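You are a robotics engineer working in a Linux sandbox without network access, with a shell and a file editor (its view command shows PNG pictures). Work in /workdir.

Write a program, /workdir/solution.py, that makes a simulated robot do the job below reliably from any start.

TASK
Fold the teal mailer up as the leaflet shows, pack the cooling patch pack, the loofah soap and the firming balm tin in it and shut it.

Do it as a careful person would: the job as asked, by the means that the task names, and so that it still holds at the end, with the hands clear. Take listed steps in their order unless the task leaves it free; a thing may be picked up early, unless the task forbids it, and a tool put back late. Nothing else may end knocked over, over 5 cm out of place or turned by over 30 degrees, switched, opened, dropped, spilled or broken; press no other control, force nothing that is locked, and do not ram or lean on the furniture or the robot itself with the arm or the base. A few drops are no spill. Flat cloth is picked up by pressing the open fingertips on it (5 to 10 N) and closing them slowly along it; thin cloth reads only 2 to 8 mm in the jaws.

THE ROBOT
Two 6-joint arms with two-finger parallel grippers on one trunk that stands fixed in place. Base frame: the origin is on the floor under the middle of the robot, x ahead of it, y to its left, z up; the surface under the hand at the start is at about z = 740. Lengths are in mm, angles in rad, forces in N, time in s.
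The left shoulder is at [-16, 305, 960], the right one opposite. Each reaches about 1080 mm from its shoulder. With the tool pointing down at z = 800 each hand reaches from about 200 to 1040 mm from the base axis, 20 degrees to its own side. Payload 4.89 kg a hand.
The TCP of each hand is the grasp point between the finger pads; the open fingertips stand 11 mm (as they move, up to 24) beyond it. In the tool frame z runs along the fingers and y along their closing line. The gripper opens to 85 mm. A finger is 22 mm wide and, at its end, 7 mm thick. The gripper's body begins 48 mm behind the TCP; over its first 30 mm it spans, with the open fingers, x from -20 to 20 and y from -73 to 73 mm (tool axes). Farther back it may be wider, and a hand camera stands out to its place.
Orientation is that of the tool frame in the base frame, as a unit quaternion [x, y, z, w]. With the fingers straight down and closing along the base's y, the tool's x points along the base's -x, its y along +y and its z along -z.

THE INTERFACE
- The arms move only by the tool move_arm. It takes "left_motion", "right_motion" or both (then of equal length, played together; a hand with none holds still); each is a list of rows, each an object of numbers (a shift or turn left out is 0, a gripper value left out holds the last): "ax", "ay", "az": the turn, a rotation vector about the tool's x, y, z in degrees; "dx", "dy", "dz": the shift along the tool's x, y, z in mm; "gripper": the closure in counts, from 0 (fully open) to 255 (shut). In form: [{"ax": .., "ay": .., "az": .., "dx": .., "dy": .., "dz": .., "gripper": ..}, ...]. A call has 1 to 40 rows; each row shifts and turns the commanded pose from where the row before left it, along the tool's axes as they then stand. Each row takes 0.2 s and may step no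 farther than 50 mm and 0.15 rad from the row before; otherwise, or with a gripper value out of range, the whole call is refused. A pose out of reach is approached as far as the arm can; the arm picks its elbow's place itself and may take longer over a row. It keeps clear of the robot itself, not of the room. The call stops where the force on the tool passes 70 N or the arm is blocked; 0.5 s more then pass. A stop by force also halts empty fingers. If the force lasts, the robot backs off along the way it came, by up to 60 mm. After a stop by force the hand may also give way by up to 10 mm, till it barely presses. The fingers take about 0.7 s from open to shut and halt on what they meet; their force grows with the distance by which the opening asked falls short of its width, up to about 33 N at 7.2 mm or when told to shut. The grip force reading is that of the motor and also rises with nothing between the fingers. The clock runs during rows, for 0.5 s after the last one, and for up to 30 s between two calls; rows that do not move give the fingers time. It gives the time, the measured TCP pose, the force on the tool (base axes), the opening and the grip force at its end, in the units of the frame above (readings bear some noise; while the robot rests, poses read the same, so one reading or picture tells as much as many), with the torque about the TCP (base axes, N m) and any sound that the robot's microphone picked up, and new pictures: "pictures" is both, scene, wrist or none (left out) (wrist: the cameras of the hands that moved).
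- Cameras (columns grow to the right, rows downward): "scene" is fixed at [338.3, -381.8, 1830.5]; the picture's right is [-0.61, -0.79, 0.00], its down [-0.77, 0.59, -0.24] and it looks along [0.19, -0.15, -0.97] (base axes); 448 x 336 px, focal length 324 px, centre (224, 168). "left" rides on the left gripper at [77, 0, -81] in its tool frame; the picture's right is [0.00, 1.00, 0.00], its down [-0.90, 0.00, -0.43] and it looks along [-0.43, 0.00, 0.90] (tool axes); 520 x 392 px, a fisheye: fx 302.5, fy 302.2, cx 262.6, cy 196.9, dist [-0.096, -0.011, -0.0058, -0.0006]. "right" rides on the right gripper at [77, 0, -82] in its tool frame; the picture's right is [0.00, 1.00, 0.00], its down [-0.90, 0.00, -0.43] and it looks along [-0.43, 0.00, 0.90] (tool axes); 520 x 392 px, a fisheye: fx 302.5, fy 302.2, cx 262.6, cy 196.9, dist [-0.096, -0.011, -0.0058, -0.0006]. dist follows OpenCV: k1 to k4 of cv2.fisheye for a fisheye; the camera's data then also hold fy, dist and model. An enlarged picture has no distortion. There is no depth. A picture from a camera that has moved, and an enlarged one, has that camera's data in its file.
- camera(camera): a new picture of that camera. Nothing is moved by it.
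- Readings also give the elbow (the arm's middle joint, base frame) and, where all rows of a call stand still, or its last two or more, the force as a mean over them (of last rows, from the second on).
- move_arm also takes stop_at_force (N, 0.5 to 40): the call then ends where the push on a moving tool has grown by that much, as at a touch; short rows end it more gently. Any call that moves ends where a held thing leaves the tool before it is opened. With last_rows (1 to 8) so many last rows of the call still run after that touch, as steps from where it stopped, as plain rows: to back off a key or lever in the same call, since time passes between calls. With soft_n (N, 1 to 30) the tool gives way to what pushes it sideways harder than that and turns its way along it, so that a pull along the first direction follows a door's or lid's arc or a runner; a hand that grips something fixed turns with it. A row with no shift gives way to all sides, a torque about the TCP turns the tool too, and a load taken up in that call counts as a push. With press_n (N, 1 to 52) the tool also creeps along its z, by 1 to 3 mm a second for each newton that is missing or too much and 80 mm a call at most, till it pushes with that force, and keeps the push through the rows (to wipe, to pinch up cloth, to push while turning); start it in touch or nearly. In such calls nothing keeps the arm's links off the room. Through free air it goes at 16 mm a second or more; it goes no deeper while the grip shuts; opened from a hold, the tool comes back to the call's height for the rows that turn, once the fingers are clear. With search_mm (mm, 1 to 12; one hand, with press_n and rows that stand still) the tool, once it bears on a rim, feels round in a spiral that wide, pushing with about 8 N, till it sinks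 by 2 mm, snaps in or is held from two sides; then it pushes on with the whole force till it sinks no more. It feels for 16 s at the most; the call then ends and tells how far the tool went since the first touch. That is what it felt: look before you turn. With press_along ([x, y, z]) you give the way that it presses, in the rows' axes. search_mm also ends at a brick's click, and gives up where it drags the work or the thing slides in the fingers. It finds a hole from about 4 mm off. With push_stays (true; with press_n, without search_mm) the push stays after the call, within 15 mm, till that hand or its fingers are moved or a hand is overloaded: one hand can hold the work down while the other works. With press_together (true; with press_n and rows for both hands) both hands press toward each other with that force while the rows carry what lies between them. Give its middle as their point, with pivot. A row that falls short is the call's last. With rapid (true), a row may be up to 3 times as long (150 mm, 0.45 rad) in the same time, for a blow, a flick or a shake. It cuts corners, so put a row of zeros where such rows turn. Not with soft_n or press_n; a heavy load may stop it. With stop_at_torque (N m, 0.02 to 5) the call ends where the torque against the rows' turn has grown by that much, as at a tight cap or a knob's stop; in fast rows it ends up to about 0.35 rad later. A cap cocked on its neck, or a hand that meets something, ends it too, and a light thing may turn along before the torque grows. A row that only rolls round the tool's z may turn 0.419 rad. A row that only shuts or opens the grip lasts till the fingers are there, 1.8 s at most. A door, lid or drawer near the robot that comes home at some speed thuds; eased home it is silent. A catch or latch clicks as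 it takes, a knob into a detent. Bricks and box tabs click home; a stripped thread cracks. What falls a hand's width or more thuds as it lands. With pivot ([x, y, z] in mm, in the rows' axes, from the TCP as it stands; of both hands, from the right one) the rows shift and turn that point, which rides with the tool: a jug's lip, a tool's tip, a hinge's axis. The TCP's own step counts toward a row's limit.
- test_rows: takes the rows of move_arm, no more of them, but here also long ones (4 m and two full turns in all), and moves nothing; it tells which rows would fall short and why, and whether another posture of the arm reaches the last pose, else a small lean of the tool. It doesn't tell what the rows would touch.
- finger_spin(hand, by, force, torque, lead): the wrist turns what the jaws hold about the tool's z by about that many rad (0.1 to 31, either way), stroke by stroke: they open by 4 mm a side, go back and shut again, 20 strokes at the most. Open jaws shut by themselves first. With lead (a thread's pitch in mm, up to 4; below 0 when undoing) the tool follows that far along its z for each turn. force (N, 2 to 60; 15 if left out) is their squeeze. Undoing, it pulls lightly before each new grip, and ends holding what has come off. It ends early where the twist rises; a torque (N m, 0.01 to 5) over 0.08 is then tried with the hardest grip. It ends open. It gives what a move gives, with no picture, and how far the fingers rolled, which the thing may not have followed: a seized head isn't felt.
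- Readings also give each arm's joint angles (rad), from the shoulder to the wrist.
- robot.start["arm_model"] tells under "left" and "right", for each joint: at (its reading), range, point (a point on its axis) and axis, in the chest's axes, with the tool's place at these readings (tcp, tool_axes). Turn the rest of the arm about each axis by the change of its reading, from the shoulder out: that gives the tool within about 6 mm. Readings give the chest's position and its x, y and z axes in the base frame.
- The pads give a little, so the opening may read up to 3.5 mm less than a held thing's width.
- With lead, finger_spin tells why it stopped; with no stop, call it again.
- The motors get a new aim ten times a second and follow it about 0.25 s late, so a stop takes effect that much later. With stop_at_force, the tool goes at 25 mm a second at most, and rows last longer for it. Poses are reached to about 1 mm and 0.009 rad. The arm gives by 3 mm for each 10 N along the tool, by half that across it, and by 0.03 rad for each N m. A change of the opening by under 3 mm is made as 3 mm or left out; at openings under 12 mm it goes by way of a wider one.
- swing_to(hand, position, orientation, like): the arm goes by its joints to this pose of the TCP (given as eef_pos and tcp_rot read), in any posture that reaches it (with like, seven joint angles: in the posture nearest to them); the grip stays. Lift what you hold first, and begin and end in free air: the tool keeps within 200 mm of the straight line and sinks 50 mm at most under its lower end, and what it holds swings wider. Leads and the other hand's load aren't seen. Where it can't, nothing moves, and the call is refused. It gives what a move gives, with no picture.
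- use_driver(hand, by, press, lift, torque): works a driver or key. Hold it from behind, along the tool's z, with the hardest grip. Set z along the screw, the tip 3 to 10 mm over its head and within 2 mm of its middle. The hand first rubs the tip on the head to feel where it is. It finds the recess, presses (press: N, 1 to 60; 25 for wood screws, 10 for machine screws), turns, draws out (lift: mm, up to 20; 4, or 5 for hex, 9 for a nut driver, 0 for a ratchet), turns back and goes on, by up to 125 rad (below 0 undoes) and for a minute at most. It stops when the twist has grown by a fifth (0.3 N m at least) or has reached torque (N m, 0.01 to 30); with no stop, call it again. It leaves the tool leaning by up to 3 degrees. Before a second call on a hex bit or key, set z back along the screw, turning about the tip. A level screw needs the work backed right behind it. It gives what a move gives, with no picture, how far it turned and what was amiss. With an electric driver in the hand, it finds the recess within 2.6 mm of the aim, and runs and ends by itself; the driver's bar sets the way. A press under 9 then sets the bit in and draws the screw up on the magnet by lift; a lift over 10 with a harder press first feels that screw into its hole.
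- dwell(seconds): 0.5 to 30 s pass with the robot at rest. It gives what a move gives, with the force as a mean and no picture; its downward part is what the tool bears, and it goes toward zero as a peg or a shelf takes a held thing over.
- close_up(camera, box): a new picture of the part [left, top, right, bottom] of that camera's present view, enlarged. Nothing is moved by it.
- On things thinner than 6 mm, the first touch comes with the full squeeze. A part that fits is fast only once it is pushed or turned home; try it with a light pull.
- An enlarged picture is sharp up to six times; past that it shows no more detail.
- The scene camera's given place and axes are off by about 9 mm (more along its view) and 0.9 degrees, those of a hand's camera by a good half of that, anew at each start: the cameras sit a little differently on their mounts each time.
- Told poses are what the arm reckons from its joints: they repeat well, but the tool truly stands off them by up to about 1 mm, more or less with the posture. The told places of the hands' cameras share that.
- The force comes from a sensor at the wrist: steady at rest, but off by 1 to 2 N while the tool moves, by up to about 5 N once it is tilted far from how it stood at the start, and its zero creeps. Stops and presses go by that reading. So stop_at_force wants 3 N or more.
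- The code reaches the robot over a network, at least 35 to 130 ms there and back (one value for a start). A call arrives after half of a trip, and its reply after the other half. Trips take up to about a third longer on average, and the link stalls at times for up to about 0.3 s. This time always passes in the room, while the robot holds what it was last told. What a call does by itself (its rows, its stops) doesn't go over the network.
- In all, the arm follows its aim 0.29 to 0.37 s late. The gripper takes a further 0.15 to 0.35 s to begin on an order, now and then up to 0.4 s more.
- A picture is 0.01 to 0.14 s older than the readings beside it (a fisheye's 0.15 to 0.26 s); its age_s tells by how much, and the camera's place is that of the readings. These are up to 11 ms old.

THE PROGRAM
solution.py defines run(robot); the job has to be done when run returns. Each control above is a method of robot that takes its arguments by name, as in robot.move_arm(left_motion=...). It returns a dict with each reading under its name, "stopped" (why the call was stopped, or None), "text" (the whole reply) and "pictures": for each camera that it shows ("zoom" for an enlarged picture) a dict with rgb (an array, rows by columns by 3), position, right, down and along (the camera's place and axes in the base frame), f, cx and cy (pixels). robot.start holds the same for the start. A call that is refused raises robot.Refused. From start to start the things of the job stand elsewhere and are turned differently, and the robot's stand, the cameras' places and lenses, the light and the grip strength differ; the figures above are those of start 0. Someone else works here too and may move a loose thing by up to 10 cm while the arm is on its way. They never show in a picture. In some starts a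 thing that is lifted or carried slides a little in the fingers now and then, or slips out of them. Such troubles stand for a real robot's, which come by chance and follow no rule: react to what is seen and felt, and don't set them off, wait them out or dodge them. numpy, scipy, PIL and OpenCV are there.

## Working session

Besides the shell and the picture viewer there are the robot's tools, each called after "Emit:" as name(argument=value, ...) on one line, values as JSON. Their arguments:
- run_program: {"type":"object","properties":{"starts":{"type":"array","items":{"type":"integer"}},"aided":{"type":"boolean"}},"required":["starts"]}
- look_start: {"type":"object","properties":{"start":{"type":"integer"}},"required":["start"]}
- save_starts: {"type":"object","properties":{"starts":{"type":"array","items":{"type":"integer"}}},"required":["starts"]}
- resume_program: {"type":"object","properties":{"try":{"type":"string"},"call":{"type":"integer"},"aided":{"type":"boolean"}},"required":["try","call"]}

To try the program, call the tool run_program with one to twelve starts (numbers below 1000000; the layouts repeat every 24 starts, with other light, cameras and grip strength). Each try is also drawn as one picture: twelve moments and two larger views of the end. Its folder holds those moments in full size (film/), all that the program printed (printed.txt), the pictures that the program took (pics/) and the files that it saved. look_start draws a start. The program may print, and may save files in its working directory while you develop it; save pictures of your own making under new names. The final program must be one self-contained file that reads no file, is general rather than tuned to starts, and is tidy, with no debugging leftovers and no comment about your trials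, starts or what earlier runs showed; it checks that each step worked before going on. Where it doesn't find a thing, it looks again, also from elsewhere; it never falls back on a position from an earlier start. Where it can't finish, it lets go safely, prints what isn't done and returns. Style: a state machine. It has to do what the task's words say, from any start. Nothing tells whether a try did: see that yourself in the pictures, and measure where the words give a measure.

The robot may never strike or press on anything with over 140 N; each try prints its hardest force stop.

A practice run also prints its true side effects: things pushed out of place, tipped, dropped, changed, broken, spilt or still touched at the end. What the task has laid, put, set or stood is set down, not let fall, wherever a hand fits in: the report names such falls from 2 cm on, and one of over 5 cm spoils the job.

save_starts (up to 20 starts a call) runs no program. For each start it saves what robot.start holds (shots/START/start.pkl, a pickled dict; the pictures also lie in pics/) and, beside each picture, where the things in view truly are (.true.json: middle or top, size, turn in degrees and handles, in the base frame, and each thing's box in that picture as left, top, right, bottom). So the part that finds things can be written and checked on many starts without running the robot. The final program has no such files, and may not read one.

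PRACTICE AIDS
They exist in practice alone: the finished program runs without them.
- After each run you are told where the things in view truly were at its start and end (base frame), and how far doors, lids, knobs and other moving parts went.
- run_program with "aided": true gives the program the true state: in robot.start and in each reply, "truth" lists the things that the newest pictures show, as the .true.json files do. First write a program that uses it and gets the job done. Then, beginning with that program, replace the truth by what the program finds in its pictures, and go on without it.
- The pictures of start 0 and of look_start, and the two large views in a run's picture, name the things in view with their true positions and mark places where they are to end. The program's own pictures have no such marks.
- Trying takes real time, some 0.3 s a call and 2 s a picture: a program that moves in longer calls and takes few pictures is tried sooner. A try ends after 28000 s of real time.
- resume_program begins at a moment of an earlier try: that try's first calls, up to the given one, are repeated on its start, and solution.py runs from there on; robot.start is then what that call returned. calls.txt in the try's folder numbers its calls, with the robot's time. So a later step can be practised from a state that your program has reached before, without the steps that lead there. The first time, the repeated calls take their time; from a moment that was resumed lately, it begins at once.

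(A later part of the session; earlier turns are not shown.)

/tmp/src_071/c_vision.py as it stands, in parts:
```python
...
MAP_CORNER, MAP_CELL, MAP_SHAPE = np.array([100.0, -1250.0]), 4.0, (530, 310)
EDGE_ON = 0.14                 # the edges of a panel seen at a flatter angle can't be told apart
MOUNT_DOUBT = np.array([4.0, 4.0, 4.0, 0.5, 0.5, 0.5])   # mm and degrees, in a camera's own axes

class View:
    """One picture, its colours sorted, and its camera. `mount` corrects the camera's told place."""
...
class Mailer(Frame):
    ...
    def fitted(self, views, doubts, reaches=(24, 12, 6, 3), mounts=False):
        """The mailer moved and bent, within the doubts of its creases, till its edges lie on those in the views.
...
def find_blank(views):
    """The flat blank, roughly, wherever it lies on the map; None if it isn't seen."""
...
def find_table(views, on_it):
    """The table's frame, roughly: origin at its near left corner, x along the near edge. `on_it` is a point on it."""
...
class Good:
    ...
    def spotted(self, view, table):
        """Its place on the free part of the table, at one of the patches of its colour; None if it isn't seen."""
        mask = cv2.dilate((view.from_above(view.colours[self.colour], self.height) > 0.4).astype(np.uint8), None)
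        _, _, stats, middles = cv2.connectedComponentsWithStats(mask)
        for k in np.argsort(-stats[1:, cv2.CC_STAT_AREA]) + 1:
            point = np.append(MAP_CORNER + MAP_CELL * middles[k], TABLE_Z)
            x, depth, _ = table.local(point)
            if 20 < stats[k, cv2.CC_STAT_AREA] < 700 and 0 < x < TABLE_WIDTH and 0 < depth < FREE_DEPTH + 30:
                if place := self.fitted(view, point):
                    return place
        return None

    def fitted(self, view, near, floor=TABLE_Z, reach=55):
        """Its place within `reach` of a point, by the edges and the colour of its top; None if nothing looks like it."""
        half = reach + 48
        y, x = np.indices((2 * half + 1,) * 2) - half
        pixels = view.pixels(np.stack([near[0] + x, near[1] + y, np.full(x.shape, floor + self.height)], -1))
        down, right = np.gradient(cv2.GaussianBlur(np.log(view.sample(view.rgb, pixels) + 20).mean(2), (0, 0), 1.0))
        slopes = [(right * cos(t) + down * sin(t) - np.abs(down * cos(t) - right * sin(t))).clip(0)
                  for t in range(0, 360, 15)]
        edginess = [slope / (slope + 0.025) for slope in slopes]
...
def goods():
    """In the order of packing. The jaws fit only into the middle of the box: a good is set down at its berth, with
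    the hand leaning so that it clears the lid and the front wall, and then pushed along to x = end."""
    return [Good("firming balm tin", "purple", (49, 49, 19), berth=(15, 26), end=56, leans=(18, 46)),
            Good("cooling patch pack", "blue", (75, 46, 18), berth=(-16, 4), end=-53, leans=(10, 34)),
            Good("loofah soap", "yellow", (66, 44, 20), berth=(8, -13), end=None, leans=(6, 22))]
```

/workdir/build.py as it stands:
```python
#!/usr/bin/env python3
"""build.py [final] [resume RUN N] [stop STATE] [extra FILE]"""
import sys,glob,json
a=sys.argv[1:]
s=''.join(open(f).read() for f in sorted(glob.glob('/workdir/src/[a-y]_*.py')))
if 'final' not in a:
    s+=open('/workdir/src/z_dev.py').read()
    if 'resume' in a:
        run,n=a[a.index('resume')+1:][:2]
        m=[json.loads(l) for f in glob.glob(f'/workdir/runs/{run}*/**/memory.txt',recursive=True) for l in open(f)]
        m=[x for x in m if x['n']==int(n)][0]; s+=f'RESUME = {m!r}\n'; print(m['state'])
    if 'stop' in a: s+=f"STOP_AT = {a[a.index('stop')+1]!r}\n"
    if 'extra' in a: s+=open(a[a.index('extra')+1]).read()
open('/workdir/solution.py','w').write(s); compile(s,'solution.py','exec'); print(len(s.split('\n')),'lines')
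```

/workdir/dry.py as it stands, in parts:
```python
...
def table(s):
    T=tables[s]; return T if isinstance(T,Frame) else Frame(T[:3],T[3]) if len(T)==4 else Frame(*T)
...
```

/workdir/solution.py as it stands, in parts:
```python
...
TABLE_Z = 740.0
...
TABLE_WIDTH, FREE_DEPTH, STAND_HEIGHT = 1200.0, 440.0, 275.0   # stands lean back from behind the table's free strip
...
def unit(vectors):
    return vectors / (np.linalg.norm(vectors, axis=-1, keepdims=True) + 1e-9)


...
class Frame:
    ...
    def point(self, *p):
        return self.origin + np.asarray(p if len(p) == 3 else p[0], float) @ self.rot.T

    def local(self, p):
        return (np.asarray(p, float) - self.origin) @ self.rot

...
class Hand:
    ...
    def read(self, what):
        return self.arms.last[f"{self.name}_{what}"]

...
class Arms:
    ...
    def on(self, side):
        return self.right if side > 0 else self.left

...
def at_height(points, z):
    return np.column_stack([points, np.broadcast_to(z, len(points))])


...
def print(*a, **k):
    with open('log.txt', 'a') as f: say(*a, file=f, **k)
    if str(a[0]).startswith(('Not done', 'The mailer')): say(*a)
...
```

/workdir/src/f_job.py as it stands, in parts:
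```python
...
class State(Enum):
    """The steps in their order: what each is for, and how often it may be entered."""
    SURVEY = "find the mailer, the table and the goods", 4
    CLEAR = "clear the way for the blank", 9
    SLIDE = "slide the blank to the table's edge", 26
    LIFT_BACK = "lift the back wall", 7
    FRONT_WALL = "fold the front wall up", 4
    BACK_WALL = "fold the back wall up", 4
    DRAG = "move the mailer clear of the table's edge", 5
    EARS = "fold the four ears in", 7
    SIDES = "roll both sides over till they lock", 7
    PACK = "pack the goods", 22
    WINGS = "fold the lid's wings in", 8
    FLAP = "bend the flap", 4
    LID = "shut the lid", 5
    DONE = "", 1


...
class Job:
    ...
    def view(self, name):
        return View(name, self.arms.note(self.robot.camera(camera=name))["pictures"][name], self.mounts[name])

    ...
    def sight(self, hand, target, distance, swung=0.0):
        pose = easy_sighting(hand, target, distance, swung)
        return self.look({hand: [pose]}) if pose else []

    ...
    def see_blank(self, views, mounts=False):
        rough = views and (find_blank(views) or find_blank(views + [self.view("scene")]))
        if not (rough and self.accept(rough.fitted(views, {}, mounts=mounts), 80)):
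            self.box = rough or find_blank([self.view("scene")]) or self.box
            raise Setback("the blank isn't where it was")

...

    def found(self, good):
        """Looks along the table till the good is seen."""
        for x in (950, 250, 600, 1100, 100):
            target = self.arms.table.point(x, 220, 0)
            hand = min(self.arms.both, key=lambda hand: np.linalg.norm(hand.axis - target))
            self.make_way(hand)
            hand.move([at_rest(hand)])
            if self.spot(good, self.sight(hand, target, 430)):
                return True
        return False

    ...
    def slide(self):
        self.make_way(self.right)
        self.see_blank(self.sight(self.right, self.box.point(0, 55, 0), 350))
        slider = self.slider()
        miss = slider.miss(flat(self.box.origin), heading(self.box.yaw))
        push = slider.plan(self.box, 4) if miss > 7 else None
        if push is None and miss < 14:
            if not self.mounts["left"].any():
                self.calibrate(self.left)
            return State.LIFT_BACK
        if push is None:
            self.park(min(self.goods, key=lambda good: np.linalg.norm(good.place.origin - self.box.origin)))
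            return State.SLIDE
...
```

View /tmp/m.png

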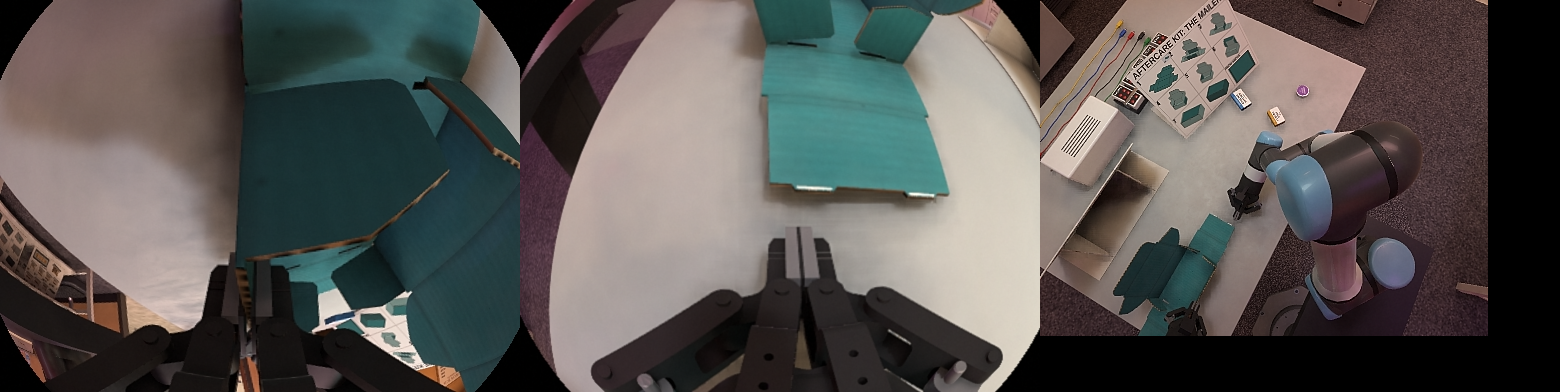

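```bash
cd /workdir; python3 - <<'EOF'
p='src/c_vision.py'; s=open(p).read()
old=s[s.index("        for k in np.argsort(-stats[1:, cv2.CC_STAT_AREA]) + 1:"):s.index("    def fitted(self, view, near, floor")]
new='''        points = at_height(MAP_CORNER + MAP_CELL * middles, TABLE_Z)
        steepness = unit(view.position - points)[:, 2]
        for k in np.argsort(-steepness):
            x, depth, _ = table.local(points[k])
            on_table = 0 < x < TABLE_WIDTH and 0 < depth < FREE_DEPTH + 30 and steepness[k] > GRAZING
            if on_table and 20 < stats[k, cv2.CC_STAT_AREA] < 700 and (place := self.fitted(view, points[k])):
                return place
        return None

'''
s=s.replace(old,new)
s=s.replace('''MOUNT_DOUBT =''','''GRAZING = 0.5                  # what is seen at a flatter angle to the table may as well lie beyond it
MOUNT_DOUBT =''',1)
open(p,'w').write(s)
p='src/f_job.py'; s=open(p).read()
s=s.replace('''    def found(self, good):''','''    def strayed(self, good, view):
        """Whether a good is seen far from where it was thought to lie; if so, that is its place from now on."""
        place = good.spotted(view, self.arms.table)
        if not place or np.linalg.norm(place.origin - good.place.origin) < 50:
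            return False
        good.place, good.parked = place, False
        return True

    def found(self, good):''')
s=s.replace('''        self.see_blank(self.sight(self.right, self.box.point(0, 55, 0), 350))
        slider = self.slider()
''','''        views = self.sight(self.right, self.box.point(0, 55, 0), 350)
        self.see_blank(views)
        if sum(self.strayed(good, views[0]) for good in self.goods):
            return State.CLEAR
        slider = self.slider()
''')
s=s.replace('CLEAR = "clear the way for the blank", 9','CLEAR = "clear the way for the blank", 14')
open(p,'w').write(s)
EOF
diff -r /tmp/src_071 src; ./build.py final
cat > /tmp/chk.py <<'EOF'
import json,sys,glob,os,numpy as np
from PIL import Image
from multiprocessing import Pool
exec(open('/workdir/solution.py').read()); cv2.setNumThreads(1)
np.set_printoptions(precision=0,suppress=True)
def load(f):
    p=json.load(open(f+'.json')); p['rgb']=np.array(Image.open(f+'.png').convert('RGB')); return View(f.split('_')[-1],p,np.zeros(6))
def one(d):
    views=[load(d+'/pics/'+n) for n in ('001_scene','002_left','003_right')]
    box=find_blank(views); table=find_table(views,box.point(0,55,0))
    fs=[f for f in sorted(glob.glob(d+'/pics/*.png')) if 'scene' not in f and '/000' not in f][:20]
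    vs=[load(f[:-4]) for f in fs]; out=os.path.basename(d)
    for g in goods():
        ps=[g.spotted(v,table) for v in vs]; last=None; line=''
        for i,p in enumerate(ps):
            if i==6: line+='| '
            if not p: line+='. '; continue
            line+=(f'{np.linalg.norm(p.origin-last):.0f} ' if last is not None else 'F '); last=p.origin
        out+=f'\n   {g.colour[0]} {line}'
    return out
if __name__=='__main__':
    with Pool(2) as P:
        for o in P.imap(one,[d for a in sys.argv[1:] for d in sorted(glob.glob(f'/workdir/runs/{a}_start*'))]): print(o,flush=True)
EOF
OMP_NUM_THREADS=1 OPENBLAS_NUM_THREADS=1 python3 /tmp/chk.py 071 068
```

```text
diff -r /tmp/src_071/c_vision.py src/c_vision.py
5a6
> GRAZING = 0.5                  # what is seen at a flatter angle to the table may as well lie beyond it
289,294c290,296
<         for k in np.argsort(-stats[1:, cv2.CC_STAT_AREA]) + 1:
<             point = np.append(MAP_CORNER + MAP_CELL * middles[k], TABLE_Z)
<             x, depth, _ = table.local(point)
<             if 20 < stats[k, cv2.CC_STAT_AREA] < 700 and 0 < x < TABLE_WIDTH and 0 < depth < FREE_DEPTH + 30:
<                 if place := self.fitted(view, point):
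<                     return place
---
>         points = at_height(MAP_CORNER + MAP_CELL * middles, TABLE_Z)
>         steepness = unit(view.position - points)[:, 2]
>         for k in np.argsort(-steepness):
>             x, depth, _ = table.local(points[k])
>             on_table = 0 < x < TABLE_WIDTH and 0 < depth < FREE_DEPTH + 30 and steepness[k] > GRAZING
>             if on_table and 20 < stats[k, cv2.CC_STAT_AREA] < 700 and (place := self.fitted(view, points[k])):
>                 return place
diff -r /tmp/src_071/f_job.py src/f_job.py
7c7
<     CLEAR = "clear the way for the blank", 9
---
>     CLEAR = "clear the way for the blank", 14
162a163,170
>     def strayed(self, good, view):
>         """Whether a good is seen far from where it was thought to lie; if so, that is its place from now on."""
>         place = good.spotted(view, self.arms.table)
>         if not place or np.linalg.norm(place.origin - good.place.origin) < 50:
>             return False
>         good.place, good.parked = place, False
>         return True
> 
296c304,307
<         self.see_blank(self.sight(self.right, self.box.point(0, 55, 0), 350))
---
>         views = self.sight(self.right, self.box.point(0, 55, 0), 350)
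>         self.see_blank(views)
>         if sum(self.strayed(good, views[0]) for good in self.goods):
>             return State.CLEAR
1712 lines
071_start144
   p . F . 35 35 . | . . . . 1 2 2 . . . . . . . 
   b F 10 2 5 3 17 | 3 . . . . 593 3 5 . . . . . . 
   y F . . 8 12 27 | 8 5 62 1 861 2 2 . . . . . . . 
071_start145
   p . F . . 4 . | . . 0 0 1 3 0 1 2 . 22 . . . 
   b F . 12 11 7 . | 11 . . . . 157 2 2 0 . 5 . . . 
   y F . . 8 5 15 | 15 17 . . . 141 . 1 . . 21 . . . 
071_start146
   p . . F 11 5 . | . . 0 0 . . . . . . . . . . 
   b F 15 . . 2 11 | 4 . 584 1 5 . . . . . . . . . 
   y F 9 . 9 6 10 | 4 10 4 . 221 . . . . . . . . . 
071_start147
   p . . F 17 10 . | . . 0 2 1 1 0 1 22 . 1 . . . 
   b F 1 . 12 7 . | 9 107 . 16 1 2 1 0 . 19 . 12 . 0 
   y F 3 . 14 8 14 | 15 5 . 144 . 1 1 0 . 15 . . . . 
071_start148
   p . F 2 3 . . | . . . . . . . . . . . . . . 
   b F 6 . 1 . 4 | 7 . 813 0 . . . . . . . . . . 
   y F 8 . 2 2 6 | 7 11 767 0 . . . . . . . . . . 
071_start149
   p F 15 . . 3 . | 5 . . . 67 1 . 12 5 . . . . . 
   b F . 9 8 5 . | . 6 52 . 8 2 . 6 30 . . . . . 
   y . F . 4 4 12 | . . . 7 . 165 . 9 . . . . . . 
071_start150
   p . F . . 5 . | . . 0 1 2 . . . . . . . . . 
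   b F 5 8 27 8 3 | 9 . . . . 589 . . . . . . . . 
   y F 12 3 19 4 1 | 8 5 541 0 1 . . . . . . . . . 
071_start151
   p F 16 . . 20 . | 15 . . 115 5 1 . 6 8 . . . . . 
   b . F . 17 4 8 | . 23 210 28 15 1 . 44 . . . . . . 
   y F . . 25 4 9 | . 24 6 . . . . . . . . . . . 
071_start152
   p . F 5 8 . 7 | 16 . . 268 2 3 2 . 15 4 . . . . 
   b F 4 . 2 . 10 | . 10 232 2 . 4 1 . 10 . . . . . 
   y F 3 . 13 5 5 | . 11 4 39 1 3 1 . 8 . 16 22 22 21 
071_start153
   p . . . . F . | . . . 0 1 1 . 14 . . . . . . 
   b F . . . 7 14 | 7 . . 85 13 1 . 8 . . . . . . 
   y F . . 14 5 . | 24 23 1 . . . . . . . . . . . 
071_start154
   p . . F 11 6 . | . 1 1 1 1 6 . 7 . . . . . . 
   b F . . . . . | 13 26 14 12 1 . . . . . . . . . 
   y . F . 4 4 10 | 4 234 1 1 1 . 13 . . . . . . . 
071_start155
   p . F . . 2 . | . . 0 0 . . . . . . . . . . 
   b . . F 13 6 7 | 9 . . . 429 . . . . . . . . . 
   y F 8 . 7 7 14 | . 10 614 1 3 . . . . . . . . . 
068_start132
   p . F . . 18 . | . . 1 3 2 1 . 13 5 . . . . . 
   b . . . F 5 . | 35 . 64 5 11 2 . 15 . . . . . . 
   y F 42 24 6 2 . | . 24 89 3 2 2 . 25 . . . . . . 
068_start133
   p . F 3 3 2 . | . . 0 1 0 . . . . . . . . . 
   b F . . . 22 18 | 6 . . 661 . 1 . . . . . . . . 
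   y F 23 14 14 14 5 | 7 9 654 4 1 . . . . . . . . . 
068_start134
   p . F . . 13 . | 9 . . 28 3 1 3 15 14 8 . . . . 
   b F 8 . 13 14 21 | . 6 108 9 13 1 13 . 10 . . . . . 
   y F 17 . 12 3 8 | . 10 4 259 3 1 3 . 6 8 . . . . 
068_start135
   p . F 3 . 1 . | . . 2 1 . . . . . . . . . . 
   b F 6 . . 14 21 | 13 . 554 1 4 . . . . . . . . . 
   y . F 6 3 1 7 | . 8 . . . . . . . . . . . . 
068_start136
   p . F 10 9 5 . | . . 1 0 4 . . . . . . . . . 
   b F 35 18 21 17 10 | . . . . 531 . . . . . . . . . 
   y F 29 18 10 13 8 | . . 492 1 5 . . . . . . . . . 
068_start137
   p . F 11 11 7 . | . . 2 4 1 3 1 . 23 9 . . . . 
   b F 9 6 13 8 . | 5 . . 220 1 2 1 . 9 . . . . . 
   y F 5 . 3 6 17 | . 22 . 172 1 1 1 . 3 . . . . . 
068_start138
   p . F . . 5 . | . . 2 . . . . . . . . . . . 
   b F 12 . 3 3 24 | 9 . 563 . . . . . . . . . . . 
   y F 4 . 9 6 13 | 9 15 740 . . . . . . . . . . . 
068_start139
   p . F . . 3 . | . . 1 . . . . . . . . . . . 
   b F 39 . 30 4 13 | 2 . 673 11 11 . . . . . . . . . 
   y F 10 . 4 3 12 | 1 7 635 2 1 . . . . . . . . . 
068_start140
   p . F 2 7 3 4 | 5 . 542 1 1 . 10 6 4 . 0 . . . 
   b F . . . 6 . | . . 1 0 0 . 15 . . . . . . . 
   y F 3 . . 5 6 | . 14 231 0 1 . . . . . . . . . 
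068_start141
   p . F . . 9 . | . 0 2 2 1 . 11 . . . . . . . 
   b F 13 . 16 6 12 | 7 . 339 . 5 . . . . . . . . . 
   y F 17 . . . . | 21 . 14 5 2 . 14 . . . . . . . 
068_start142
   p . F 10 8 3 . | . 1 . 3 . . . . . . . . . . 
   b F . . . 17 9 | 10 . 215 2 . . . . . . . . . . 
   y F . . . . . | 18 . 8 11 . 8 . 7 . 1 . 1 . 1 
068_start143
   p . F 3 5 3 . | . . . . 0 . . . . . . . . . 
   b F 7 . 16 3 16 | 6 . . . . . . . . . . . . . 
   y F 15 . . . 16 | 10 9 50 9 938 . . . . . . . . . 
```

```bash
cd /workdir && ./build.py final && wc -l solution.py && python3 -c "import ast;ast.parse(open('solution.py').read())" && md5sum solution.py && cp -r src /tmp/src_073 && cp solution.py /tmp/solution_073.py
```

```text
1712 lines
1711 solution.py
2a9f2fba6e539e1f884880537e3d3deb  solution.py
```

```bash
cd /workdir && sed -n 1,600p solution.py
```

```text
import re
from collections import Counter
from enum import Enum

import cv2
import numpy as np
from scipy.spatial.transform import Rotation

# ---------------------------------------------------------------- geometry
UP = np.array([0.0, 0.0, 1.0])
TABLE_Z = 740.0
TOOL_DOWN = np.diag([-1.0, 1.0, -1.0])
TIP = 24.0                     # shut fingertips beyond the TCP
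TIP_HALF = (11.0, 7.5)         # half sizes of the shut fingertips along the tool's x and y
WRIST, LINK, OFFSET = 266.0, 100.0, 133.0   # from the shut fingertips to the wrist's joints, one after the other
STRETCH, JOINT_RADIUS = 805.0, 60.0
TABLE_WIDTH, FREE_DEPTH, STAND_HEIGHT = 1200.0, 440.0, 275.0   # stands lean back from behind the table's free strip
SHUT, OPEN = 0.0, 85.3


def sin(degrees):
    return np.sin(np.radians(degrees))


def cos(degrees):
    return np.cos(np.radians(degrees))


def wrap(degrees, period=360.0):
    return (degrees + period / 2) % period - period / 2


def unit(vectors):
    return vectors / (np.linalg.norm(vectors, axis=-1, keepdims=True) + 1e-9)


def turn(axis, degrees):
    return cv2.Rodrigues(np.radians(degrees) * np.asarray(axis, float))[0]


def attitude(lean=(0.0, 0.0), spin=0.0):
    """Tool pointing down, spun about the vertical, its back end then leaned along `lean` (degrees)."""
    return turn((-lean[1], lean[0], 0.0), 1.0) @ turn(UP, spin) @ TOOL_DOWN


def lean_and_spin(rot):
    """The inverse of attitude, as one vector."""
    back = -rot[:, 2]
    flat = np.hypot(back[0], back[1])
    lean = back[:2] * np.degrees(np.arctan2(flat, back[2])) / max(flat, 1e-9)
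    rest = turn((-lean[1], lean[0], 0.0), -1.0) @ rot @ TOOL_DOWN
    return np.array([lean[0], lean[1], np.degrees(np.arctan2(rest[1, 0], rest[0, 0]))])


def span(start, end, step):
    """Values after `start` up to `end`, at most `step` apart."""
    return np.linspace(start, end, max(1, int(np.ceil(abs(end - start) / step))) + 1)[1:]


class Frame:
    """A level frame: its origin in the base frame and the heading of its x axis."""

    def __init__(self, origin, yaw):
        self.origin = np.array(origin, float)
        self.yaw = float(yaw)
        self.rot = turn(UP, yaw)

    def point(self, *p):
        return self.origin + np.asarray(p if len(p) == 3 else p[0], float) @ self.rot.T

    def local(self, p):
        return (np.asarray(p, float) - self.origin) @ self.rot

    def pose(self, p, tool):
        return self.point(p), self.rot @ tool


def tool(lean_x=0.0, lean_y=0.0, spin=0.0):
    """An attitude in the mailer's frame. At spin 0 the jaws close along x and the camera is in front."""
    return attitude((lean_x, lean_y), spin + 90.0)


def against(point, normal, rot):
    """Where the shut fingertips' middle is when they touch a face at about `point`."""
    normal = np.asarray(normal, float)
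    return np.asarray(point, float) + normal * (np.abs(normal @ rot[:, :2]) @ TIP_HALF)


# ---------------------------------------------------------------- arms
class Setback(Exception):
    """A step did not go as it should."""


class Hand:
    """One arm. It keeps the commanded pose of the shut fingertips, from which all rows are reckoned."""

    def __init__(self, arms, name, side):
        self.arms, self.name, self.side = arms, name, side
        self.axis = np.array([60.0, -420.0 * side, 960.0])
        self.width = self.read("grip_width")
        self.sync()

    def read(self, what):
        return self.arms.last[f"{self.name}_{what}"]

    def measured(self):
        rot = Rotation.from_quat(self.read("tcp_rot")).as_matrix()
        return np.array(self.read("eef_pos")) + TIP * rot[:, 2], rot

    def force(self):
        return np.array(self.read("wrist_force"))

    def sync(self):
        self.tip, self.rot = self.measured()

    def settle_for_less(self):
        """After rows that fell short: goes on from where the hand is, if that is near enough."""
        aim = self.tip
        self.sync()
        if np.linalg.norm(self.tip - aim) > 10:
            raise Setback("a pose is out of reach")

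    def posture(self, tip, rot):
        """For a pose: the places of the wrist's three joints, the arm's bearing and the tool's roll against it."""
        wrist = tip - WRIST * rot[:, 2]
        away = wrist - self.axis
        bearing = np.degrees(np.arctan2(away[1], away[0]) - self.side * np.arcsin(min(OFFSET / np.hypot(*away[:2]), 1.0)))
        to_left = np.array([-sin(bearing), cos(bearing), 0.0])
        link = unit(np.cross(rot[:, 2], to_left))
        joints = np.array([wrist, wrist - LINK * link, wrist - LINK * link - self.side * OFFSET * to_left])
        return joints, bearing, np.degrees(np.arctan2(-link @ rot[:, 1], -link @ rot[:, 0]))

    def margins(self, tip, rot):
        """How far a pose is from a stretched arm, the shoulders, the roll's end, the table and the stands on it."""
        joints, _, roll = self.posture(tip, rot)
        heights = joints[:, 2] - TABLE_Z - JOINT_RADIUS
        depths = self.arms.table.local(joints)[:, 1] + JOINT_RADIUS if self.arms.table else -np.inf
        return (STRETCH - np.linalg.norm(joints[2] - self.axis),
                min(np.hypot(*(joints[0] - hand.axis)[:2]) for hand in self.arms.both) - 320.0,
                5 * (172.0 - abs(roll)), 3 * (heights.min() - 15.0),
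                2 * np.maximum(FREE_DEPTH + 0.25 * heights - depths, heights - STAND_HEIGHT).min())

    def ease(self, tip, rot, *_):
        return min(self.margins(tip, rot))

    def angles(self, tip, rot):
        """Lean and spin of a pose, the spin counted so that the wrist stays within its range."""
        angles, (_, bearing, roll) = lean_and_spin(rot), self.posture(tip, rot)
        angles[2] = bearing + roll + wrap(angles[2] - bearing - roll)
        return angles

    def poses(self, path, step, angle):
        """The path's waypoints (tip, attitude or None, perhaps an opening) cut into poses one row apart."""
        tip, rot, width, out = self.tip, self.rot, self.width, []
        for goal, goal_rot, *opening in path:
            a, b = self.angles(tip, rot), self.angles(goal, rot if goal_rot is None else goal_rot)
            wider = opening[0] - width if opening else 0.0
            count = max(np.linalg.norm(goal - tip) / step, np.linalg.norm(b - a) / angle, abs(wider) / step / 1.5)
            for t in span(0, 1, 1.001 / max(count, 1)):
                between = a + t * (b - a)
                out.append((tip + t * (goal - tip), attitude(between[:2], between[2]), width + t * wider))
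            tip, rot, width = out[-1]
        return out

    def rows(self, poses):
        rows = []
        for tip, rot, width in poses:
            shift = (tip - TIP * rot[:, 2] - self.tip + TIP * self.rot[:, 2]) @ self.rot
            twist = Rotation.from_matrix(self.rot.T @ rot).as_rotvec(degrees=True)
            rows.append(dict(zip(("dx", "dy", "dz", "ax", "ay", "az"), map(float, (*shift, *twist)))))
            rows[-1]["gripper"] = int(np.clip(round(255 * (1 - width / OPEN)), 0, 255))
            self.tip, self.rot, self.width = tip, rot, width
        return rows

    def move(self, path, width=None, **options):
        return self.arms.move({self: path}, {self: width}, **options)

    def shift(self, by, **options):
        return self.move([(self.tip + by, None)], **options)

    def set_grip(self, width, rows=5):
        return self.move([(self.tip, None)] * rows, width)

    def touch(self, by, force=4.0, step=2.0):
        """Moves by at most `by`; tells whether the tool met something on the way."""
        stopped = self.shift(by, step=step, stop_at_force=force)
        self.sync()
        return bool(stopped)

    def pin(self, pose, force):
        """Comes down on a spot with shut fingertips, pushes on it with `force` and keeps the push."""
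        self.move([(pose[0] + 70 * UP, pose[1]), (pose[0] + 6 * UP, None)], SHUT)
        self.sync()
        self.move([(self.tip, None)] * 5, press_n=force, push_stays=True,
                  press_along=[float(v) for v in -UP @ self.rot])
        self.tip[2] = self.measured()[0][2] - 0.3 * self.force()[2]

    def unpin(self, height=80.0):
        self.shift(25 * UP, step=12)
        self.sync()
        self.shift((height - 12) * UP)


class Arms:
    def __init__(self, robot):
        self.robot = robot
        self.last, self.clicks, self.moves, self.table = dict(robot.start), 0, 0, None
        self.left, self.right = Hand(self, "left", -1), Hand(self, "right", 1)
        self.both = (self.left, self.right)

    def on(self, side):
        return self.right if side > 0 else self.left

    def note(self, reply):
        self.last.update(reply)
        self.clicks += reply["text"].count("click")
        return reply

    def move(self, paths, widths=None, step=40.0, angle=7.0, carrying=False, **options):
        """Plays one path for each hand together, the jaws going to `widths` at once.

        Tells whether a touch that was asked for ended it. Any other stop is a setback."""
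        for hand, width in (widths or {}).items():
            hand.width = hand.width if width is None else width
        self.moves += 1
        while any(paths.values()):
            poses = {hand: hand.poses(path or [(hand.tip, None)], step, angle) for hand, path in paths.items()}
            count = min(max(map(len, poses.values())), 40)
            motions = {hand.name + "_motion": hand.rows((own + own[-1:] * count)[:count]) for hand, own in poses.items()}
            reply = self.note(self.robot.move_arm(**motions, **options))
            if stopped := reply["stopped"]:
                for hand in paths:
                    hand.sync()
                if "as much as was asked" in stopped:
                    return True
                if carrying or "left the tool" not in stopped:
                    raise Setback(stopped)
                count = min(int(re.search(r"row (\d+)", stopped).group(1)), count - 1)
            elif "out of reach" in reply["text"]:
                for hand in paths:
                    hand.settle_for_less()
            paths = {hand: own[count:] for hand, own in poses.items()}
        return False

    def wait(self, seconds):
        self.note(self.robot.dwell(seconds=seconds))


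# ---------------------------------------------------------------- the mailer
# Its frame: origin on the table under the middle of the base, y toward the lid, x to the right.
CARD = 3.0                     # thickness
HINGE_Z = CARD / 2
HALF_DEPTH, WALL = 56.5, 61.0  # from the middle to the front and back creases; height of the walls
SIDE_X, EAR_X, WING_X = 93.2, 90.0, 82.0   # from the middle to the creases of the sides, the ears and the wings
LID = 110.0
SIDES = {"left": -1, "right": 1}


def mirrored(half):
    return half + [(-x, y) for x, y in half[::-1] if x]


def cut_panels():
    """name: (the panel it hangs on, a point of its crease, the way it extends from there, its flat outline)."""
    panels = {
        "base": (None, (0, 0), (0, 1), mirrored([(SIDE_X, -56.5), (SIDE_X, 56.5)])),
        "front wall": ("base", (0, -56.5), (0, -1),
                       mirrored([(0, -107.5), (7, -110.4), (10, -117.5), (91, -117.5), (91, -56.5)])),
        "back wall": ("base", (0, 56.5), (0, 1), mirrored([(91, 56.5), (91, 117.5)])),
        "lid": ("back wall", (0, 117.5), (0, 1), mirrored([(83, 117.5), (83, 227.5)])),
        "flap": ("lid", (0, 227.5), (0, 1),
                 mirrored([(77.5, 227.5), (77.5, 262), (75.5, 272), (71, 278), (64, 282.3), (55, 283.5)]))}
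    ear = [(90, 59.8), (138, 59.8), (142.3, 63.5), (142.3, 100), (118, 114), (90, 116)]
    for side, s in SIDES.items():
        own = {
            "front ear": ("front wall", EAR_X, [(x, -y) for x, y in ear]),
            "back ear": ("back wall", EAR_X, ear),
            "wing": ("lid", WING_X, [(82, 120), (96, 124.5), (107.7, 133.5), (122.7, 150), (134.2, 166.8),
                                     (134.2, 203.5), (82, 221)]),
            "outer wall": ("base", SIDE_X, [(SIDE_X, -58.3), (154.3, -58.3), (154.3, 58.3), (SIDE_X, 58.3)]),
            "wall top": (f"{side} outer wall", 154.3, [(154.3, -56), (161, -56), (161, 56), (154.3, 56)]),
            "inner wall": (f"{side} wall top", 161, [(161, -55.5), (220, -51.7), (220, 51.7), (161, 55.5)])}
        for name, (parent, crease, outline) in own.items():
            panels[f"{side} {name}"] = (parent, (s * crease, 0), (s, 0), [(s * x, y) for x, y in outline])
    return panels


PANELS = cut_panels()
CREASES = list(PANELS)[1:]
OUTLINES = {name: np.array(panel[3], float) for name, panel in PANELS.items()}


def folded(angles):
    """Each panel's turn and shift in the mailer's frame, for these crease angles."""
    poses = {"base": (np.eye(3), np.zeros(3))}
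    for name in CREASES:
        parent, crease, way, _ = PANELS[name]
        (rot, shift), crease = poses[parent], np.array([*crease, HINGE_Z])
        fold = turn((way[1], -way[0], 0), angles[name])
        poses[name] = rot @ fold, shift + rot @ (crease - fold @ crease)
    return poses


def rim(outline, spacing=7.0):
    """Points along an outline, and the outward normal at each."""
    points, normals = [], []
    outward = np.sign(cv2.contourArea(outline.astype(np.float32), oriented=True))
    for a, b in zip(outline, np.roll(outline, -1, axis=0)):
        length = np.linalg.norm(b - a)
        count = max(1, round(length / spacing))
        points += [a + (b - a) * (k + 0.5) / count for k in range(count)]
        normals += [outward * np.array([b[1] - a[1], a[0] - b[0]]) / length] * count
    return np.array(points), np.array(normals)


def subdivided(outline, spacing=20.0):
    return np.array([a + (b - a) * t for a, b in zip(outline, np.roll(outline, -1, axis=0))
                     for t in span(0, 1, spacing / np.linalg.norm(b - a))])


def at_height(points, z):
    return np.column_stack([points, np.broadcast_to(z, len(points))])


def flat_blank(cell, size):
    """A picture of the flat blank, its origin in the middle."""
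    picture = np.zeros((size, size), np.uint8)
    for outline in OUTLINES.values():
        cv2.fillPoly(picture, [np.round(16 * (outline / cell + size // 2)).astype(np.int32)], 1, shift=4)
    return picture


RIMS = {name: rim(OUTLINES[name]) for name in CREASES}
RIMS.update({wall: [part[s * RIMS[wall][1][:, 0] < 0.5] for part in RIMS[wall]]     # their upper creases are hidden
             for side, s in SIDES.items() for wall in [f"{side} outer wall"]})
FACES = {name: subdivided(outline) for name, outline in OUTLINES.items()}


# ---------------------------------------------------------------- seeing
MAP_CORNER, MAP_CELL, MAP_SHAPE = np.array([100.0, -1250.0]), 4.0, (530, 310)
EDGE_ON = 0.14                 # the edges of a panel seen at a flatter angle can't be told apart
GRAZING = 0.5                  # what is seen at a flatter angle to the table may as well lie beyond it
MOUNT_DOUBT = np.array([4.0, 4.0, 4.0, 0.5, 0.5, 0.5])   # mm and degrees, in a camera's own axes


class View:
    """One picture, its colours sorted, and its camera. `mount` corrects the camera's told place."""

    def __init__(self, name, picture, mount):
        self.name, self.picture, self.mount = name, picture, mount
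        self.position = np.array(picture["position"], float)
        self.axes = np.array([picture["right"], picture["down"], picture["along"]], float)
        self.rgb = picture["rgb"].astype(np.float32)
        red, green, blue = cv2.split(cv2.GaussianBlur(self.rgb, (0, 0), 0.8))
        self.greenness = cv2.GaussianBlur(self.rgb[..., 1] - self.rgb[..., 0], (0, 0), 0.6)
        least, most = np.minimum(np.minimum(red, green), blue), np.maximum(np.maximum(red, green), blue)
        self.bright = np.percentile(least, 92)
        self.teal = (green > 1.35 * red + 5) & (blue > 0.8 * green) & (blue < 1.15 * green + 3)
        self.teal |= (green > 1.15 * red + 3) & (blue > 0.8 * green) & (blue < 1.5 * green) & (most < 0.45 * self.bright)
        self.pale = (least > 0.45 * self.bright) & (most < 1.35 * least) & (green > 0.9 * blue)
        rows, columns = np.indices(red.shape)
        by_fingers = (rows > picture["cy"] + 25) & (np.abs(columns - picture["cx"]) > 55) | (rows > picture["cy"] + 160)
        dull = ((green < red + 1) & ~by_fingers).astype(np.uint8)
        self.ground = self.pale | (cv2.morphologyEx(dull, cv2.MORPH_OPEN, np.ones((11, 11))) > 0)
        cast = [np.median(channel[self.pale] / green[self.pale].clip(1)) if self.pale.any() else 1.0
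                for channel in (red, blue)]
        red, blue = red / cast[0], blue / cast[1]

        def over(channel, other, share, least, in_glare):
            return channel - other > np.minimum(share * other + least, in_glare)

        self.colours = {"blue": over(blue, red, 0.3, 8, 42) & over(blue, green, 0.22, 4, 24) & (green > 0.95 * red),
                        "yellow": over(red, blue, 0.5, 14, 55) & over(green, blue, 0.2, 6, 28) & (red > 1.03 * green),
                        "purple": over(red, green, 0.15, 7, 24) & over(blue, green, 0.35, 14, 45)}

    def pixels(self, points, mount=None):
        mount, lens = self.mount if mount is None else mount, self.picture
        x, y, z = np.moveaxis(((points - self.position) @ self.axes.T - mount[:3]) @ turn(mount[3:], 1.0), -1, 0)
        if lens.get("model") == "fisheye":
            off_axis = np.hypot(x, y) + 1e-9
            angle = np.arctan2(off_axis, z)
            bent = np.polyval([*lens["dist"][::-1], 1.0], np.minimum(angle, 1.2) ** 2)
            scale = angle * bent / off_axis
        else:
            scale = 1 / np.maximum(z, 1.0)
        return np.stack([lens["f"] * scale * x + lens["cx"], lens.get("fy", lens["f"]) * scale * y + lens["cy"]], -1)

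    @staticmethod
    def sample(image, pixels):
        """The image's values at an array of pixels with two leading axes; 0 outside."""
        return cv2.remap(image.astype(np.float32), pixels.astype(np.float32), None, cv2.INTER_LINEAR)

    def fill(self, faces):
        """The pixels that these flat faces cover."""
        covered = np.zeros(self.teal.shape, np.uint8)
        for face in faces:
            cv2.fillPoly(covered, [np.round(16 * self.pixels(face).clip(-2000, 2000)).astype(np.int32)], 1, shift=4)
        return covered > 0

    def from_above(self, image, height=0.0):
        """The image laid out on the map of the table's plane."""
        rows, columns = np.indices(MAP_SHAPE)
        x, y = np.moveaxis(MAP_CORNER + MAP_CELL * np.stack([columns, rows], -1), -1, 0)
        return self.sample(image, self.pixels(np.stack([x, y, np.full(x.shape, TABLE_Z + height)], -1)))

    def step_down(self, image, pixels, normals, reach, beyond=None):
        """Along each normal: how far from the pixel the image falls most steeply (nan if nowhere), and by how much."""
        offsets = np.arange(-reach - 3, reach + 3.1, 0.5)
        lines = pixels[:, None] + offsets[:, None] * normals[:, None]
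        values = self.sample(image, lines)
        fall = values[:, 3:-9] - values[:, 9:-3]
        fall *= self.sample(np.ones(image.shape), lines[:, 12:]) > 0.99
        if beyond is not None:
            fall *= beyond(lines)
        best, rows = (fall * (1 - 0.4 * np.abs(offsets[6:-6]) / reach)).argmax(1), np.arange(len(pixels))
        around = values[rows[:, None], best[:, None] + np.arange(13)]
        slopes = (around[:, :-1] - around[:, 1:]).clip(0) ** 2
        place = offsets[best] + 0.25 + 0.5 * (slopes @ np.arange(12)) / (slopes.sum(1) + 1e-9)
        return np.where(fall[rows, best] > 0, place, np.nan), fall[rows, best]


def improve(misses, values, prior, doubts, scale):
    """The values after robust Gauss-Newton steps for those that have a doubt."""
    free, values, miss = np.flatnonzero(doubts), values.copy(), misses(values)
    slopes = np.array([(misses(values + 0.05 * np.eye(len(values))[k]) - miss) / 0.05 for k in free])
    step = np.zeros(len(free))
    for _ in range(6):
        weights = 1 / (1 + ((miss + step @ slopes) / scale) ** 2) ** 2
        spread = np.linalg.inv((slopes * weights) @ slopes.T + np.diag(doubts[free] ** -2.0))
        step = spread @ ((prior - values)[free] / doubts[free] ** 2 - slopes @ (weights * miss))
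    values[free] += step
    return values


class Mailer(Frame):
    """The mailer's place and the angles of its creases."""

    def __init__(self, origin, yaw, angles=None):
        super().__init__((origin[0], origin[1], TABLE_Z), wrap(yaw))
        self.angles = {**dict.fromkeys(CREASES, 0.0), **(angles or {})}
        self.angles["lid"] = min(self.angles["lid"], 92.0)     # there it lies on the walls

    def bent(self, angles):
        return Mailer(self.origin, self.yaw, {**self.angles, **angles})

    def panels(self):
        return {name: (self.rot @ rot, self.point(shift)) for name, (rot, shift) in folded(self.angles).items()}

    def covers(self, view):
        return view.fill(at_height(FACES[name], z) @ rot.T + shift
                         for name, (rot, shift) in self.panels().items() for z in (0, CARD))

    def explains(self, views):
        """Pixels of teal that it covers in the views, less those of the table that it covers."""
        return sum(int(view.teal[covered].sum()) - int(view.pale[covered].sum())
                   for view in views for covered in [self.covers(view)])

    def scanned(self, views, crease):
        """The mailer with this crease at whatever angle suits the views best, the present one if they don't tell."""
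        now = self.angles[crease]
        angle = max([now, *range(0, 121, 8)], key=lambda a: self.bent({crease: a}).explains(views) - 5 * abs(a - now))
        return self.bent({crease: angle})

    def searched(self, views):
        """The mailer moved to where it suits the views best."""
        best = self
        for step in (48, 48, 24, 24, 12, 12, 6):
            moves = step * np.vstack([np.zeros(3), np.eye(3), -np.eye(3)])
            best = max((Mailer(best.origin + (x, y, 0), best.yaw + turned / 3, best.angles) for x, y, turned in moves),
                       key=lambda moved: moved.explains(views))
        return best

    def skyline(self, view, reach):
        """Points of its edges that stand against the ground: panels, flat places, normals and the pixels seen."""
        panels, names, points, pixels, normals = self.panels(), [], [], [], []
        for name, (own, outward) in RIMS.items():
            rot, shift = panels[name]
            facing = unit(view.position - at_height(own, HINGE_Z) @ rot.T - shift) @ rot[:, 2]
            if np.abs(facing).mean() < EDGE_ON:
                continue
            own = at_height(own, CARD * (facing > 0))
            here = view.pixels(own @ rot.T + shift)
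            along = unit(view.pixels((own + at_height(outward[:, ::-1] * (1, -1), 0)) @ rot.T + shift) - here)
            across = along[:, ::-1] * (1, -1)
            out = view.pixels((own + at_height(outward, 0)) @ rot.T + shift) - here
            names += [name] * len(own)
            points.append(own)
            pixels.append(here)
            normals.append(across * np.sign((across * out).sum(1, keepdims=True)))
        names, points, pixels, normals = np.array(names), np.vstack(points), np.vstack(pixels), np.vstack(normals)
        probes = pixels[:, None] + np.array([4.5, 8.0])[:, None] * normals[:, None]
        free = view.sample(self.covers(view), probes).max(1) < 0.2

        def teal_ends(lines):
            teal, ground = view.sample(view.teal, lines), view.sample(view.ground, lines + 1.5 * normals[:, None])
            return (teal[:, :-12] > 0.5) & (ground[:, 12:] > 0.5)

        offsets, _ = view.step_down(view.greenness, pixels, normals, reach, teal_ends)
        found = free & np.isfinite(offsets)
        return names[found], points[found], normals[found], (pixels + offsets[:, None] * normals)[found]

    def fitted(self, views, doubts, reaches=(24, 12, 6, 3), mounts=False):
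        """The mailer moved and bent, within the doubts of its creases, till its edges lie on those in the views.

        With `mounts` the cameras' mounts are fitted too."""
        names, cameras = list(doubts), sorted({view.name for view in views})
        first = {camera: 3 + len(names) + 6 * k for k, camera in enumerate(cameras)}
        prior = np.concatenate([[*self.origin[:2], self.yaw], [self.angles[name] for name in names],
                                np.zeros(6 * len(cameras))])
        spread = np.concatenate([[30.0, 30.0, 15.0], list(doubts.values()), np.tile(MOUNT_DOUBT * mounts, len(cameras))])
        values = prior.copy()
        for view in views:
            values[first[view.name]:][:6] = view.mount

        def mailer(v):
            return Mailer(v[:2], v[2], {**self.angles, **dict(zip(names, v[3:]))})

        def misses(v):
            panels, out = mailer(v).panels(), []
            for view, (owners, points, normals, seen) in zip(views, edges):
                places = np.zeros_like(points)
                for name in set(owners):
                    places[owners == name] = points[owners == name] @ panels[name][0].T + panels[name][1]
                out.append(((view.pixels(places, v[first[view.name]:][:6]) - seen) * normals).sum(1))
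            return np.concatenate(out)

        for reach in reaches:
            edges = [mailer(values).skyline(view, reach) for view in views]
            values = improve(misses, values, prior, spread, max(reach / 2, 1.5))
            for view in views:
                view.mount = values[first[view.name]:][:6]
        result = mailer(values)
        close = np.abs(misses(values)) < 1.5
        result.agreeing, result.agreement = int(close.sum()), close.sum() / (len(close) + 1)
        return result


def find_blank(views):
    """The flat blank, roughly, wherever it lies on the map; None if it isn't seen."""
    teal = sum(view.from_above(view.teal, CARD) for view in views)
    pale = sum(view.from_above(view.pale, CARD) for view in views)
    evidence, size = np.clip(2 * teal - pale, -1, 1), 161
    blank = flat_blank(MAP_CELL, size).astype(np.float32)
    ring = cv2.dilate(blank, np.ones((11, 11))) - blank
    padded, best = cv2.copyMakeBorder(evidence, *[size // 2] * 4, cv2.BORDER_CONSTANT), (-np.inf,)
    for yaw in range(-180, 180, 4):
        pattern = cv2.warpAffine(blank - 0.5 * ring, cv2.getRotationMatrix2D((size // 2,) * 2, -yaw, 1), (size, size))
        _, score, _, cell = cv2.minMaxLoc(cv2.matchTemplate(padded, pattern, cv2.TM_CCORR))
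        best = max(best, (score, cell, yaw))
    return Mailer(MAP_CORNER + MAP_CELL * np.array(best[1]), best[2]) if best[0] > 0.55 * blank.sum() else None


def find_table(views, on_it):
    """The table's frame, roughly: origin at its near left corner, x along the near edge. `on_it` is a point on it."""
    seen = sum(view.from_above(np.ones(view.teal.shape)) for view in views)
    top = sum(view.from_above(view.pale | view.teal) for view in views)
    level = np.where(seen > 0.5, 2 * (top > 0.4 * seen) - 1, 0).astype(np.float32)
    along, depths, best = np.arange(-900, 500, MAP_CELL), np.arange(-520, 440, MAP_CELL), (-np.inf,)
    for yaw in range(-130, 0):
        frame = Frame(on_it, yaw)
        grid = frame.origin[:2] + along[:, None] * frame.rot[:2, 0] + depths[:, None, None] * frame.rot[:2, 1]
        strip = View.sample(level, (grid - MAP_CORNER) / MAP_CELL)
        rise = rises(strip[:, np.abs(along) < 500].sum(1)) * (depths < 0)
        best = max(best, (rise.max(), yaw, rise.argmax(), strip), key=lambda found: found[0])
    strength, yaw, row, strip = best
    rise = rises(strip[row + 4:row + 100].sum(0)) * (along < -100)
    corner = along[rise.argmax()] if rise.max() > 250 else along[0]
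    return Frame(Frame(on_it, yaw).point(corner, depths[row], 0), yaw) if strength > 600 else None


def rises(values, width=5):
    return np.convolve(values, [1] * width + [0] + [-1] * width, "same")


def fit_table(table, views, near, reaches=(16, 8, 4)):
    """The table's frame set to its near edge as seen within 300 mm of a point; None if the edge isn't seen there."""
    middle = table.local(near)[0]
    points = np.array([(x, 0, 0) for x in np.arange(max(middle - 300, 20), middle + 300, 6.0)])

    def frame(v):
        return Frame(Frame(table.point(middle, v[0], 0), table.yaw + v[1]).point(-middle, 0, 0), table.yaw + v[1])

    def misses(v):
        return np.concatenate([((view.pixels(frame(v).point(points[found])) - seen[found]) * normals[found]).sum(1)
                               for view, (found, normals, seen) in zip(views, edges)])

    values = np.zeros(2)
    for reach in reaches:
        edges = []
        for view in views:
            pixels = view.pixels(frame(values).point(points))
            normals = unit(view.pixels(frame(values).point(points + (1, 0, 0))) - pixels)[:, ::-1] * (1, -1)
            normals *= np.sign(((view.pixels(frame(values).point(points - (0, 1, 0))) - pixels) * normals).sum(1))[:, None]
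            offsets, fall = view.step_down(view.rgb[..., 1], pixels, normals, reach, lambda lines: (
                (view.sample(view.pale, lines[:, :-12]) > 0.5) & (view.sample(view.teal, lines[:, 12:]) < 0.5)))
            edges.append((fall > 0.2 * view.bright, normals, pixels + offsets[:, None] * normals))
        values = improve(misses, values, np.zeros(2), np.array([30.0, 3.0]), reach / 3)
    return frame(values) if (np.abs(misses(values)) < 1.5).sum() >= 20 else None
```

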